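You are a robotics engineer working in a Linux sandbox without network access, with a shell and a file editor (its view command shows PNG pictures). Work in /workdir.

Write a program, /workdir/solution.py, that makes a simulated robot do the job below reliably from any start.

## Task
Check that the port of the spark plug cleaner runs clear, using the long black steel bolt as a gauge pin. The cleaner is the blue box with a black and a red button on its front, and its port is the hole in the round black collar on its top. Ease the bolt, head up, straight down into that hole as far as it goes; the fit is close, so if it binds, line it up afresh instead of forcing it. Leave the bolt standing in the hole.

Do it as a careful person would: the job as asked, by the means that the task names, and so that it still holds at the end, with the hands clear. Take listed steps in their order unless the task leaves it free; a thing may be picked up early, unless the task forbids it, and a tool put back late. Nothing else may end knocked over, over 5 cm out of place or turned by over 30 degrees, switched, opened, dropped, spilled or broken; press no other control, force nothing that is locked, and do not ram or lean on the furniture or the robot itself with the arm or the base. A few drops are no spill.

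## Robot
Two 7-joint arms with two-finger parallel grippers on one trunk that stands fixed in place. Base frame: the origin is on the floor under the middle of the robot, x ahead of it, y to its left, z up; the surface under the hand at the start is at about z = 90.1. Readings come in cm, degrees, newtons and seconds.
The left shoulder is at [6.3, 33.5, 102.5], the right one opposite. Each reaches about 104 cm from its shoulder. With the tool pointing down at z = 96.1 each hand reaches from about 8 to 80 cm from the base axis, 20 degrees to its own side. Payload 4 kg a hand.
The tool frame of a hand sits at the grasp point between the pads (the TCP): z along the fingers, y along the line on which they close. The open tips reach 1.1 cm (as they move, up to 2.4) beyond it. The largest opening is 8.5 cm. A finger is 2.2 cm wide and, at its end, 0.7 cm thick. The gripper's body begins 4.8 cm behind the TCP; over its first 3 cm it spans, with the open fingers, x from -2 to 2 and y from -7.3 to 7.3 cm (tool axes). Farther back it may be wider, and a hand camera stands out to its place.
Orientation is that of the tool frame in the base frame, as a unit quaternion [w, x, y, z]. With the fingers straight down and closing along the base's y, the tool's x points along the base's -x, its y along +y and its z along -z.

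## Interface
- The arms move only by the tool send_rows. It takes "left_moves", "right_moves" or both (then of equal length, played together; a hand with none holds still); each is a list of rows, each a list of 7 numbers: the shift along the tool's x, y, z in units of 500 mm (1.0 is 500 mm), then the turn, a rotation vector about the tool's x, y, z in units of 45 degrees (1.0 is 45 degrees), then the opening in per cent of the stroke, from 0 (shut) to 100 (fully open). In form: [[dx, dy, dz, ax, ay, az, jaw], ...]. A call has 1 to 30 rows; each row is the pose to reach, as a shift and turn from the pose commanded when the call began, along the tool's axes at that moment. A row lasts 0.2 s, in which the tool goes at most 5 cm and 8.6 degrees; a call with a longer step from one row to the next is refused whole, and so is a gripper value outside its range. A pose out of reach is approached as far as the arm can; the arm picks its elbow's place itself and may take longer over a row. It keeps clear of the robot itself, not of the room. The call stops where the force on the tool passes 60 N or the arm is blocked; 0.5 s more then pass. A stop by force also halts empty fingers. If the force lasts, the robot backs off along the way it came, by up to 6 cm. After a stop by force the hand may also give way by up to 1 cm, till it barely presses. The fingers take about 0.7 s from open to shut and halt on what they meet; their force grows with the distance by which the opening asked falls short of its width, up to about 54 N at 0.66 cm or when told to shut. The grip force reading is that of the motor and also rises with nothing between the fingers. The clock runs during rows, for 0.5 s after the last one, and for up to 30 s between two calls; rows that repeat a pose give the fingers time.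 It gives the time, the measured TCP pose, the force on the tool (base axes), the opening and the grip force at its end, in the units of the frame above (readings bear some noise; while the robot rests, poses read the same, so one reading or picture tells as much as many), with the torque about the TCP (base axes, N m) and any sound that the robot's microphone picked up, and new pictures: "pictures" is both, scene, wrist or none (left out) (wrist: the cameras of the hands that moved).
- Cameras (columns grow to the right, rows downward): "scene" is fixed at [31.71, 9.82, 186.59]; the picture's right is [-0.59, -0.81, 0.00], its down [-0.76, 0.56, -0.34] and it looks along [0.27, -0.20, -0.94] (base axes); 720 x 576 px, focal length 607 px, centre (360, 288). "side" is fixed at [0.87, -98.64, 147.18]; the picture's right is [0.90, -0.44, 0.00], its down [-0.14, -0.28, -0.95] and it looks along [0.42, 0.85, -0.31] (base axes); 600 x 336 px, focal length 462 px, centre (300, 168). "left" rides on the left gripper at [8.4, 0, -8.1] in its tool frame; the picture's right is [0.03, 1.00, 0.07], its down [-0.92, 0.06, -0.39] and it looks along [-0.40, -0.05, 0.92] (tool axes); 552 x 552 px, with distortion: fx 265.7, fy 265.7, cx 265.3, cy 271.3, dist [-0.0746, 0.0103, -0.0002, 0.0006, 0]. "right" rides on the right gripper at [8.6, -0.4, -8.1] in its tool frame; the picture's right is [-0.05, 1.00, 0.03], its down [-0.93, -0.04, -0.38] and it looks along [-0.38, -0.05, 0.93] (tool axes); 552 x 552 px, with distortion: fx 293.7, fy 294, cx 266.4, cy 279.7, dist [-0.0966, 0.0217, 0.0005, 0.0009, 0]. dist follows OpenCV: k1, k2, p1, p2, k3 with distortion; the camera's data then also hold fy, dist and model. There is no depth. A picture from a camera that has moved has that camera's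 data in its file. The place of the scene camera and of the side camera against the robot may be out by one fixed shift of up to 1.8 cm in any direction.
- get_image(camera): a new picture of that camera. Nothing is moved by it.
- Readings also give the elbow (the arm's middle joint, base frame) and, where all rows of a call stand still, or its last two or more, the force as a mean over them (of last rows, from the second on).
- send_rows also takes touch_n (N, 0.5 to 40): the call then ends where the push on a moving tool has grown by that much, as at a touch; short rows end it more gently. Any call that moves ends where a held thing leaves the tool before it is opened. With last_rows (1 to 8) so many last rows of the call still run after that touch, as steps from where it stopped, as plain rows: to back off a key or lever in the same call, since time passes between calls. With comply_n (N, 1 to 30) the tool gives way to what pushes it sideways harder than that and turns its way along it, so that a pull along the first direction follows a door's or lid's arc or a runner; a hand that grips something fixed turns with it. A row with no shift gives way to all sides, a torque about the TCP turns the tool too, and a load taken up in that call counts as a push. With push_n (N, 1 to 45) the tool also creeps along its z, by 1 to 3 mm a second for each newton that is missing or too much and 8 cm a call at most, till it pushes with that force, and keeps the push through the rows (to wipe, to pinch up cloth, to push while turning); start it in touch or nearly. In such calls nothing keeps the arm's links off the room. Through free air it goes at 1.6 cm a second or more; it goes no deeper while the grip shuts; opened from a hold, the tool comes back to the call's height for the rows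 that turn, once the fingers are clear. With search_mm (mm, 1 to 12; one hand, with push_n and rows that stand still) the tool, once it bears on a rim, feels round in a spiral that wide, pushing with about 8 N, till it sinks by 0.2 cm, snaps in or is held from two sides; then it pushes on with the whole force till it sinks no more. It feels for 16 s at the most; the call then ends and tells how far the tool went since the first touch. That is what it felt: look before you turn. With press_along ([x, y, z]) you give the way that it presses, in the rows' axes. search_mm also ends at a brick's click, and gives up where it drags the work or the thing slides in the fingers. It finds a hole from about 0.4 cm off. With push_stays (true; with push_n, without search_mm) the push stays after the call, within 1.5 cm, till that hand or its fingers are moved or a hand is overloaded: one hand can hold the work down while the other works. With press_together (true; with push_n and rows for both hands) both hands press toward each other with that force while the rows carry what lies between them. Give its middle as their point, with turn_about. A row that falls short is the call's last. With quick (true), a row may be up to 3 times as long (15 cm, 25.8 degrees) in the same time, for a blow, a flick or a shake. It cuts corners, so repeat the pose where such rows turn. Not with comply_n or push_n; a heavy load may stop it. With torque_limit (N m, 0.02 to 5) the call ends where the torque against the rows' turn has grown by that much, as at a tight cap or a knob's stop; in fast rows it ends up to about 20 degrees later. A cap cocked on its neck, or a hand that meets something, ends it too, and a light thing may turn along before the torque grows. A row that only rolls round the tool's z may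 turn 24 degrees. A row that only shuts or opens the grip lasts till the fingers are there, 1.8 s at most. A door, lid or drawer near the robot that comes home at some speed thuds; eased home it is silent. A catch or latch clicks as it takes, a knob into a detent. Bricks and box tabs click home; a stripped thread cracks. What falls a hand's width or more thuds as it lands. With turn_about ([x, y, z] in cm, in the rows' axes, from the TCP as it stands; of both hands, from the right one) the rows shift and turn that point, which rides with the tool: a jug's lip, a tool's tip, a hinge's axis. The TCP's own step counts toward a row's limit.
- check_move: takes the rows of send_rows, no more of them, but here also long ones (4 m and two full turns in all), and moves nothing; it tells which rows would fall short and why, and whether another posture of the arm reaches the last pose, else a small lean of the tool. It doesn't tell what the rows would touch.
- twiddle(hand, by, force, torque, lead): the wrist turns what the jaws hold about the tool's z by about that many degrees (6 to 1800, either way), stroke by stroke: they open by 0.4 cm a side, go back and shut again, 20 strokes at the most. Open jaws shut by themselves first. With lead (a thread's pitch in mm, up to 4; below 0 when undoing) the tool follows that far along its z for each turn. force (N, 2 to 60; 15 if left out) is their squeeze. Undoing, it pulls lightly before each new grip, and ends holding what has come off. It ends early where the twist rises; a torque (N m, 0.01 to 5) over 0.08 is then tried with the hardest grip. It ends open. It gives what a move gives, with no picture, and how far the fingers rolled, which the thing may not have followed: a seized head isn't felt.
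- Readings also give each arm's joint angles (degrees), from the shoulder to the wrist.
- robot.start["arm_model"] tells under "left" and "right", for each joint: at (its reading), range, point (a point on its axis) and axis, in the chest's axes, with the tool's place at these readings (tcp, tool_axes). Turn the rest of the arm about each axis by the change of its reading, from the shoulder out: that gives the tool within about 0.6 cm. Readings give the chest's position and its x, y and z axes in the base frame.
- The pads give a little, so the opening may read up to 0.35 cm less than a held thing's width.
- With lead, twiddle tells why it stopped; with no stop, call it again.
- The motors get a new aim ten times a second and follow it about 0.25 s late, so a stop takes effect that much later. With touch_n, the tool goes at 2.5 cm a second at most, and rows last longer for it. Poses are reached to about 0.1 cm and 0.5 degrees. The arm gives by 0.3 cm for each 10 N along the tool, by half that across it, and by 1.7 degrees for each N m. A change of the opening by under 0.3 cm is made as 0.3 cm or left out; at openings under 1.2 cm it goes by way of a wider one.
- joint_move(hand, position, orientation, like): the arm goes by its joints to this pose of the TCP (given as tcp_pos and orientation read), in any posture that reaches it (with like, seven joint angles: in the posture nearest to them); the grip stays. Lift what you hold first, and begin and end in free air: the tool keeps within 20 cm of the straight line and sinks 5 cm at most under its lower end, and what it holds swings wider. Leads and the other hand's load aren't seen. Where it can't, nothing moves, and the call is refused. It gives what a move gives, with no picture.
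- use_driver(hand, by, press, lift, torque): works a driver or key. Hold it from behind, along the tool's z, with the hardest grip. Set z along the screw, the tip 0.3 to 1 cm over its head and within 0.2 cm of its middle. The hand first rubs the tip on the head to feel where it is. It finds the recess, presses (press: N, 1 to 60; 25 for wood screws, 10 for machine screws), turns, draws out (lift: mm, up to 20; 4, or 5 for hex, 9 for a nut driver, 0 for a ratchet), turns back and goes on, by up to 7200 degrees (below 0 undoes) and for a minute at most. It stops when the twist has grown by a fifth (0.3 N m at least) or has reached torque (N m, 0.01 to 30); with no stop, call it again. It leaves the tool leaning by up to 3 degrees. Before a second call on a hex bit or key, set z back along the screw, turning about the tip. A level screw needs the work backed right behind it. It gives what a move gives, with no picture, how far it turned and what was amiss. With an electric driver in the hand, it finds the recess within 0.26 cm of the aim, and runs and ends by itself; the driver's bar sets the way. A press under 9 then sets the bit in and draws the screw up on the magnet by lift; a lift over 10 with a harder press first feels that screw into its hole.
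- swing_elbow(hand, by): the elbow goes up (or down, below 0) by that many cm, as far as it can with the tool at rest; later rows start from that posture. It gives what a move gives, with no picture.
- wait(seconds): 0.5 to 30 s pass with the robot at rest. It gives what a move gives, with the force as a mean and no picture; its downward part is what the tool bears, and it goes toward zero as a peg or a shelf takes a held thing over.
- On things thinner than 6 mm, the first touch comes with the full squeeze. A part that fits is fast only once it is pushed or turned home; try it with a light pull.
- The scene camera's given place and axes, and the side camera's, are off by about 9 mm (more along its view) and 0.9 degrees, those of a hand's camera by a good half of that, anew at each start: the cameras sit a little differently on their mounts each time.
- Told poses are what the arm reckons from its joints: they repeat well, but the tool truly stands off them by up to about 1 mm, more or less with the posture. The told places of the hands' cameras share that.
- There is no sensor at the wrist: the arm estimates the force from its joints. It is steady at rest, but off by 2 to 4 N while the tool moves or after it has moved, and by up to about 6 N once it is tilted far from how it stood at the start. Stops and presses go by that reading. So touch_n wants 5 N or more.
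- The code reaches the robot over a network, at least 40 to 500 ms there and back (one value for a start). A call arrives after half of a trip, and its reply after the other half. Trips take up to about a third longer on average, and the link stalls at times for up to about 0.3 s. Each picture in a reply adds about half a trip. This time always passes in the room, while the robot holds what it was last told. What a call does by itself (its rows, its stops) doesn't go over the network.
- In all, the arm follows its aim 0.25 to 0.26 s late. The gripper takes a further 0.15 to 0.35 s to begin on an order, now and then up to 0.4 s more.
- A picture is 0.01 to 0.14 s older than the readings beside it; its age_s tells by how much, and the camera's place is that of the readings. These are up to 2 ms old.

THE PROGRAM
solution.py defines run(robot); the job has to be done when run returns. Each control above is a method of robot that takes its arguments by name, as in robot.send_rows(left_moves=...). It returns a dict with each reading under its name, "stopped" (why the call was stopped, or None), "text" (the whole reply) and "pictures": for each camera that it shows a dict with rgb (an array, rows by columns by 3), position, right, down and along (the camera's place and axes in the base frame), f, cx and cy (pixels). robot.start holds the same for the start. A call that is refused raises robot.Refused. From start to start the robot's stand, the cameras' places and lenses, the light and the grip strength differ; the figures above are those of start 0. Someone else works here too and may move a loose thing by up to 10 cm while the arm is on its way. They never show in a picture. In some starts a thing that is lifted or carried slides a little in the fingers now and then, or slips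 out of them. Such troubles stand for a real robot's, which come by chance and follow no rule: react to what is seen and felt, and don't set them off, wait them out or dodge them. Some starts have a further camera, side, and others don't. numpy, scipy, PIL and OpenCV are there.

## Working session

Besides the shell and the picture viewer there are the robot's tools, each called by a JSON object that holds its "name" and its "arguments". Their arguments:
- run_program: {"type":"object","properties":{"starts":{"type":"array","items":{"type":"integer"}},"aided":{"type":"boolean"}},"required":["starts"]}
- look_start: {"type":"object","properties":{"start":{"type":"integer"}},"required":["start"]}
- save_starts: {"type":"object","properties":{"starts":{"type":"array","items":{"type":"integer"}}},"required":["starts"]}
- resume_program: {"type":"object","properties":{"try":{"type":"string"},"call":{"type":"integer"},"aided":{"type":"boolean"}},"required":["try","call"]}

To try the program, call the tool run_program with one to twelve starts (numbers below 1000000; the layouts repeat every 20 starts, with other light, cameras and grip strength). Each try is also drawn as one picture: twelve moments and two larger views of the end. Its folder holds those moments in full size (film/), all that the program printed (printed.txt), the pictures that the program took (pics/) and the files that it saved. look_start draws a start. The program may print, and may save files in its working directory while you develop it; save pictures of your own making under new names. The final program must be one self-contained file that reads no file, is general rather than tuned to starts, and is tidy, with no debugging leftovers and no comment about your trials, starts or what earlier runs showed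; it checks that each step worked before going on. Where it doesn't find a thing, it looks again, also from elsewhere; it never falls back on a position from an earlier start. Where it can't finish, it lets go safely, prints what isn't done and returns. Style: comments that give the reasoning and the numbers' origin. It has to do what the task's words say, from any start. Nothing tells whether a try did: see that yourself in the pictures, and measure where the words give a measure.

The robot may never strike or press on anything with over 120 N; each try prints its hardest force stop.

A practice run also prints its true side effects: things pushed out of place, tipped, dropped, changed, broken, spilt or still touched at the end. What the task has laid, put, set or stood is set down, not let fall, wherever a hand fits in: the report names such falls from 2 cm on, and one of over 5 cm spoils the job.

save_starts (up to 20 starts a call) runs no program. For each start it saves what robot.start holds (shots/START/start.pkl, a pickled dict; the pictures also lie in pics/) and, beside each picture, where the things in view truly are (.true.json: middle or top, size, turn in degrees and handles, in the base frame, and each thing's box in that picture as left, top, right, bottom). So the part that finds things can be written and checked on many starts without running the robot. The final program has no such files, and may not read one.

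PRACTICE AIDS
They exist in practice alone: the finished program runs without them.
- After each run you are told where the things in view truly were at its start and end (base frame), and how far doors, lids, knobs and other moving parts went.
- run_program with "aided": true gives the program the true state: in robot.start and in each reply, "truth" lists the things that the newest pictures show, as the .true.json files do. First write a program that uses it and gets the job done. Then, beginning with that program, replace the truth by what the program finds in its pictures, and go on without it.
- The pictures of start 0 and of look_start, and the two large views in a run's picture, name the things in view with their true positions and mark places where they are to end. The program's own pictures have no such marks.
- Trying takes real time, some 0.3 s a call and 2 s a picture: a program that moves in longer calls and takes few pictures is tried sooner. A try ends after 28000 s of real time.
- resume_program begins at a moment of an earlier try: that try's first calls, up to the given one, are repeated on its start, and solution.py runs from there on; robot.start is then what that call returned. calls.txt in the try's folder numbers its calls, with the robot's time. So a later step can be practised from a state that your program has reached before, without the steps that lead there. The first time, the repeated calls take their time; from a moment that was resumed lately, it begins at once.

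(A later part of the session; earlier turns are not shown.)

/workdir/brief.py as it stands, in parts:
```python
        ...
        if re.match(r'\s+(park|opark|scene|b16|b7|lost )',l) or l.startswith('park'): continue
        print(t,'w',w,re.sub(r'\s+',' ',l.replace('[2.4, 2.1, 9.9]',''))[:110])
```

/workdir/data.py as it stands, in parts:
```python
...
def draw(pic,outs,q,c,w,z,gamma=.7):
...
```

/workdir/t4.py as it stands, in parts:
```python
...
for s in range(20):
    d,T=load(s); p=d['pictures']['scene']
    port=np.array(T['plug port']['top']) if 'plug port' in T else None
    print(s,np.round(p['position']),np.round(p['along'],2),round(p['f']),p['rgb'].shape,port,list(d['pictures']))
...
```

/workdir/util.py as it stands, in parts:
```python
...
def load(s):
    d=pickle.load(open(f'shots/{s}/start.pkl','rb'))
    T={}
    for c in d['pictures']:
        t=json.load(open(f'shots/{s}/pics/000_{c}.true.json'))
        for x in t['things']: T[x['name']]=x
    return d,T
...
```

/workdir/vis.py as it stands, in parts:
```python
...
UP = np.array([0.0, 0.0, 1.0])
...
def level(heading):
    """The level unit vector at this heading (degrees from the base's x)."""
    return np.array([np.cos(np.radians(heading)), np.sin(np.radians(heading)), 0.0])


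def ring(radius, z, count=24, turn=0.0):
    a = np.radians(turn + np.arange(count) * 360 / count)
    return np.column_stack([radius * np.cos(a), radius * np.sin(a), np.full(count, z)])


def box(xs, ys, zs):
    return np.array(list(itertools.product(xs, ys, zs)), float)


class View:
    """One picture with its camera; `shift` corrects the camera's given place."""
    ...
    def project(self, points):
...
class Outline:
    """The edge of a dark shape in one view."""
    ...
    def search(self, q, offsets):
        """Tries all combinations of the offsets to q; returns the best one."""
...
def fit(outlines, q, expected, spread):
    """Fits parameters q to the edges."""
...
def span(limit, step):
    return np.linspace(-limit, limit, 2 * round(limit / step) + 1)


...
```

View /workdir/pics/a.png

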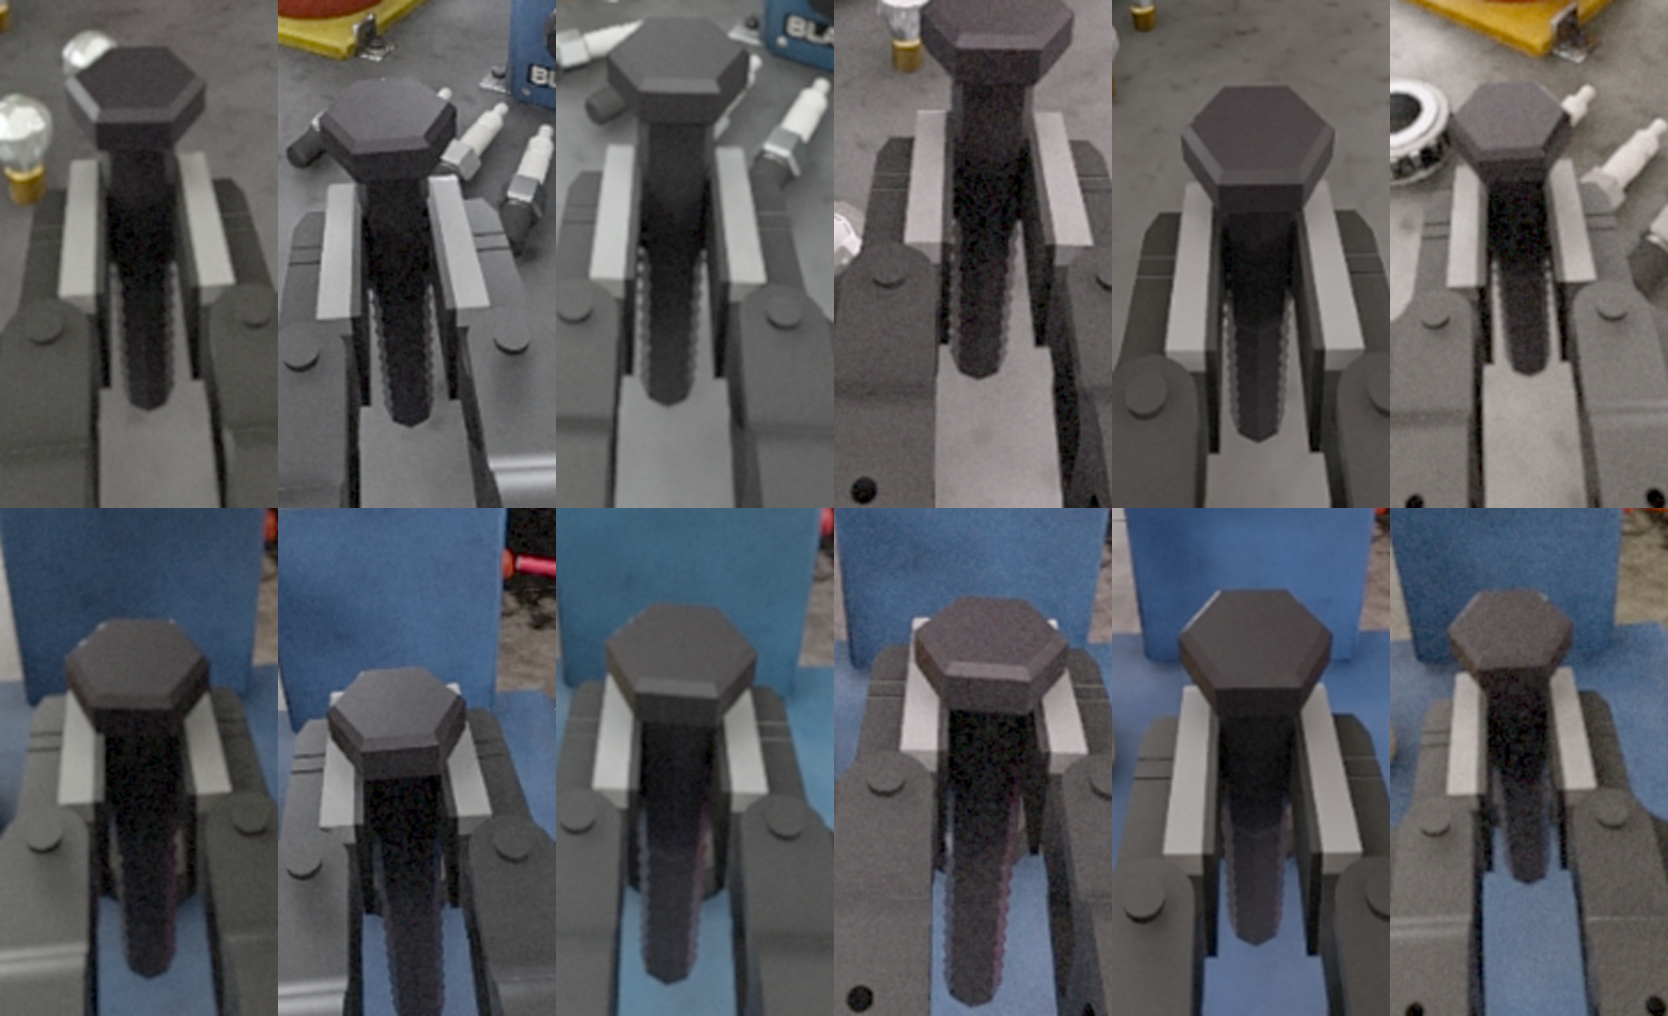

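```bash
cd /workdir && sed 's/ \[2.4, 2.1, 9.9\]//; s/ elb \[[^]]*\]//; s/ None$//; s/\. / /g; s/  */ /g' runs/007_start106/out.txt | cut -c1-330; tail -5 runs/007_start106/calls.txt | cut -c1-200; ls runs/007_start106 runs/007_start106/pics | head -30
```

```text
park 7.3 [ 41.98 39.99 122.03] -1.7763568394002505e-15 89.885408479171 [-10.6, 8.8, 0.8, 64.7, -0.1, 106.4, 11.3]
park 14.7 [ 41.96 -40.04 122.04] 0.22929740265859877 90.11482035879718 [-9.1, 8.9, 2.7, 64.6, -0.4, 106.6, 11.8]
 park [50.7, -3.2, 90.8] -91.0 92 [ 8.95 -36.87 31.15]
 opark [50.7, -3.2, 90.8] -91.0 92 [ 8.66 43.19 31.25]
 scene [50.7, -3.2, 90.8] -91.0 92 [ 8.95 -36.87 31.15]
right t 18.4 [ 50.86 -3.18 106.74] err [ 0.16 0.02 -0.06] [ 0.2 -0 -0.4] F [-1.0, 2.1, -1.3] w 8.53 q [ 28 33 -11 58 6 89 -39.]
 b16 [50.7, -3.2, 90.8] -91.0 92 [-0.16 0.09 15.94]
right t 20.2 [52.47 -3.14 99.71] err [0.24 0.09 0.01] [-0.2 -0.3 -0.1] F [-0.5, 1.5, -0.8] w 3.44 q [ 26 39 -11 61 4 84 -37.]
 b7 [50.7, -3.2, 90.8] -91.0 92 [-1.19 0.07 9.01]
right t 21.3 [52.46 -3.17 94.67] err [ 0.23 0.06 -0.03] [-0.2 -0.2 -0.1] F [0.4, 1.3, 0.1] w 3.44 q [ 26 40 -10 67 5 76 -37.]
 b2 [50.7, -3.2, 90.8] -91.0 92 [-1.5 0.05 3.98]
right t 24.3 [52.44 -3.18 92.24] err [0.21 0.05 1.04] [-0 -0.3 -0.1] F [-1.2, 1.2, 1.3] w 3.4 q [ 26 41 -10 70 5 72 -37.] stopped in row 11 (right hand): the force on the tool changed by as much as was asked; the commanded pose now lies on the row's line, as far along as the tool got
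touch 2.339999999999989
right t 25.1 [52.44 -3.16 92.45] err [0.21 0.07 0.01] [-0 -0.3 -0.1] F [-0.4, 1.7, -0.3] w 3.44 q [ 26 41 -10 70 5 73 -37.]
right t 26.5 [52.43 -3.17 92.46] err [0.2 0.06 0.02] [-0.2 -0.3 -0.1] F [-1.1, 1.5, 0.8] w 1.4 q [ 26 41 -10 70 5 73 -37.]
grip 18.5
right t 27.3 [52.45 -3.15 94.93] err [ 0.22 0.08 -0.01] [-0 -0.1 -0 ] F [-0.6, 1.2, -2.4] w 1.4 q [ 26 40 -10 67 4 77 -37.]
 lift [50.7, -3.1, 93.3] -91.0 92 [-1.64 -0.02 1.75]
right t 29.0 [56.99 0.96 94.88] err [ 0.3 0.08 -0.02] [ 0.1 0.1 -0.2] F [-0.6, -0.5, -1.5] w 1.4 q [ 28 51 -16 46 12 88 -5.]
 turned [55.5, -0.1, 93.2] -56.0 92 [-1.71 0.05 1.8 ]
right t 32.7 [56.96 0.88 99.83] err [ 0.27 -0 -0.07] [ 0 -0.1 -0.2] F [-2.9, 5.2, -1.4] w 1.4 q [ 43 41 13 134 2 -79 -9.]
 up [58.3, 1.8, 98.0] -56.0 180 [-1.65 -0.01 1.8 ]
right t 36.2 [57 0.98 96.61] err [0.31 0.1 1.21] [ 0.1 -0.3 -0.2] F [-2.0, 4.5, -0.4] w 1.4 q [ 42 47 12 134 1 -85 -9.] stopped in row 14 (right hand): the force on the tool changed by as much as was asked; the commanded pose now lies on the row's line, as far along as the tool got
 stood [58.3, 1.9, 94.8] -56.0 180 [-1.64 -0.03 1.76]
right t 37.6 [57 0.98 96.62] err [0.31 0.1 0.01] [ 0.2 -0.3 -0.2] F [-1.8, 4.7, -0.3] w 1.81 q [ 42 47 12 134 1 -85 -9.]
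right t 39.0 [57.82 1.6 97.39] err [ 0.23 0.1 -0.02] [ 0.2 -0.3 -0.2] F [-2.3, 3.6, -0.2] w 1.81 q [ 42 46 12 132 1 -82 -9.]
 loose [58.4, 1.9, 94.8] -56.0 180 [-2.51 0.08 0.9 ]
right t 40.5 [57.83 1.6 97.42] err [0.24 0.1 0.01] [ 0.2 -0.3 -0.2] F [-2.0, 3.8, 0.0] w 1.36 q [ 42 46 12 132 1 -82 -9.]
 regrip [58.3, 1.9, 94.8] -56.0 180 [-2.55 0.02 0.81]
right t 42.5 [ 59.95 0.86 109.87] err [ 0.26 -0.02 -0.03] [ 0.2 -0.1 -0 ] F [-3.3, 5.0, -1.9] w 1.36 q [ 56 27 14 123 -32 -54 10.]
right t 43.7 [ 69.91 -1.77 109.9 ] err [ 0.21 -0.08 0 ] [ 0.1 -0.2 -0.3] F [-2.9, 4.9, -1.5] w 1.36 q [ 58 37 21 102 -59 -47 27.]
 far [70.2, -1.8, 107.0] -91.0 175 [-2.86 0.03 0.58]
right t 45.3 [ 81.95 -1.97 109.94] err [ 0.25 -0.07 0.04] [ 0.2 -0.1 -0.2] F [-2.0, 2.9, -1.6] w 1.36 q [ 48 47 23 82 -59 -35 31.]
 near [82.2, -2.0, 107.0] -91.0 175 [-2.9 0.03 0.55]
right t 46.4 [ 87.39 -1.98 109.9 ] err [ 0.19 -0.08 0 ] [ 0.1 -0.1 -0.3] F [-3.4, 5.0, -2.9] w 1.36 q [ 44 52 24 70 -64 -29 37.]
 hov [87.7, -2.0, 107.0] -91.0 175 [-2.85 0.02 0.61]
right t 47.3 [ 87.4 -1.99 108.7 ] err [ 0.2 -0.09 0 ] [ 0.1 -0.2 -0.3] F [-2.0, 3.4, -0.3] w 1.36 q [ 43 53 23 71 -62 -30 35.]
 hov2 [87.7, -2.0, 105.8] -91.0 175 [-2.85 0.01 0.59]
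right t 50.4 [ 87.43 -1.99 106.78] err [ 0.23 -0.09 2.08] [ 0.3 -0.2 -0.3] F [-2.3, 3.7, 1.4] w 1.36 q [ 43 54 23 72 -60 -32 32.] stopped in row 12 (right hand): the force on the tool changed by as much as was asked; the commanded pose now lies on the row's line, as far along as the tool got
 in [87.7, -2.0, 103.9] -91.0 175 [-2.84 0.02 0.56]
right t 52.0 [ 87.43 -1.99 106.78] err [ 0.23 -0.09 0 ] [ 0.3 -0.2 -0.3] F [-2.7, 3.6, 1.2] w 4.28 q [ 43 54 23 72 -60 -31 32.]
right t 53.1 [ 79.49 -1.81 107.62] err [ 0.24 -0.05 0 ] [ 0.2 -0.2 -0.2] F [-3.3, 3.4, -2.1] w 4.28 q [ 49 47 22 87 -56 -40 26.]
 end [87.4, -2.0, 103.8] -91.0 180 [-3.01 0.03 8.26]
37 50.4 s send_rows
38 50.5 s get_image
39 52.0 s send_rows
40 53.1 s send_rows
41 53.2 s get_image
runs/007_start106:
calls.txt
film
film.png
log.pkl
out.txt
pics
printed.txt
solution.py

runs/007_start106/pics:
000_left.json
000_left.png
000_right.json
000_right.png
000_scene.json
000_scene.png
000_side.json
000_side.png
005_right.json
005_right.png
006_left.json
006_left.png
007_scene.json
007_scene.png
009_right.json
009_right.png
012_right.json
012_right.png
014_right.json
```

```bash
cd /workdir && cat > t6.py <<'E'
from vis import *; from data import *; from util import load
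np.set_printoptions(suppress=True,precision=2,linewidth=150)
ims=[];Q=[];bl=[]
for s in range(20):
    d,T=load(s); p=d['pictures']['scene']; c=np.array(T['plug port']['top']); hd=T['plug port']['yaw']+90
    v=View(p); rgb=p['rgb'].astype(np.float32)+1; rgb/=np.median(rgb/rgb.mean(2,keepdims=True),axis=(0,1))
    b=(rgb[...,2]-rgb[...,0])/(rgb[...,2]+rgb[...,0]+20)
    o=Outline(v,np.maximum(rgb[...,2]-.7*rgb[...,0],0),lambda q:[q+np.vstack([ring(2.2,0),ring(2.2,1.7),ring(2.1,1.8)])])
    c2=o.search(c,[span(4,.2)]*2); c2,g0=fit([o],c2,c2,np.array([1,1,.1]))
    def fr(q): return np.array([level(q[2]),level(q[2]+90),UP])
    parts=lambda q:[c2+box((q[0],q[1]),(q[3],q[4]),(-8.5,-.3))@fr(q)]
    cov=lambda q:[c2+box((4,10),(-5,5),(0,12))@fr(q),c2+box((-3.5,8),(-5,5),(23,23.3))@fr(q)]
    o=Outline(v,100*np.clip(1-b/.25,0,1),parts,cov); e=np.r_[-10,10,hd,-8.5,8.5]
    q=o.search(e,[span(1,.25),span(1,.25),[0],span(1,.25),span(1,.25)])
    q,g=fit([o],q,e,np.r_[1,1,5,1,1]); print(s,c2-c,round(g0,2),q-[0,0,hd,0,0],round(g,2)); Q.append(q-[0,0,hd,0,0])
    ims.append(draw(p,[o],q,v.project(c),(221,221),1.6))
    ims.append(draw({'rgb':np.repeat((255*np.clip(b/.3,0,1)).astype(np.uint8)[...,None],3,2)},[],q,v.project(c),(221,221),1.6))
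print(np.median(Q,0),np.std(Q,0),sep='\n')
cv2.imwrite('pics/a.png',np.vstack([np.hstack(ims[0:20:4]),np.hstack(ims[1:20:4])]))
E
python3 t6.py
```

```text
0 [-1.73  1.67 -0.06] 1.0 [-9.68  9.1   0.99 -8.12  8.32] 0.78
1 [-0.56  0.17  0.12] 1.0 [-9.79 10.01  0.13 -8.58  8.77] 0.67
2 [ 0.56 -0.24  0.05] 1.0 [-9.59 10.   -0.37 -8.63  8.46] 0.73
3 [-1.21 -0.57  0.1 ] 0.98 [-9.54  9.88 -0.94 -8.53  8.6 ] 0.82
4 [0.66 0.87 0.04] 1.0 [-10.     9.73   0.9   -8.33   8.66] 0.72
5 [1.19 0.31 0.09] 0.96 [-9.56 10.14 -2.09 -8.28  8.43] 0.56
6 [-0.74  0.13  0.03] 1.0 [-9.95  9.49 -0.2  -8.53  8.7 ] 0.62
7 [-0.67  1.39  0.02] 1.0 [-9.26  9.95  0.07 -8.46  8.65] 0.72
8 [0.03 1.56 0.09] 1.0 [-9.53 10.16 -1.01 -8.78  8.63] 0.64
9 [-2.01 -0.45 -0.02] 1.0 [-8.74  9.9   0.38 -8.52  8.55] 0.62
10 [0.2  1.39 0.1 ] 0.71 [-10.2   10.    -0.79  -8.01   8.52] 0.73
11 [1.05 0.53 0.01] 1.0 [-9.27  9.98  0.7  -8.74  8.72] 0.64
12 [1.86 0.   0.03] 1.0 [-8.76 10.1   1.49 -8.44  8.38] 0.55
13 [-3.15 -0.2   0.08] 1.0 [-10.    10.02   0.03  -8.75   8.62] 0.63
14 [-0.07 -0.33  0.08] 1.0 [-9.5   9.65 -1.16 -8.63  8.71] 0.54
15 [ 0.7   1.61 -0.03] 1.0 [-9.26  9.58 -2.74 -8.34  8.52] 0.51
16 [0.22 0.37 0.01] 1.0 [-10.02   9.53   0.7   -8.57   8.65] 0.67
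17 [ 1.35  0.15 -0.03] 1.0 [-9.05 10.02  0.14 -8.59  8.49] 0.76
18 [-0.64 -1.53  0.07] 1.0 [-9.52  9.62 -1.13 -8.62  8.61] 0.52
19 [1.53 1.87 0.04] 1.0 [-9.31  9.87  0.81 -8.4   8.5 ] 0.66
[-9.54  9.93  0.05 -8.53  8.61]
[0.4  0.26 1.05 0.2  0.12]
```

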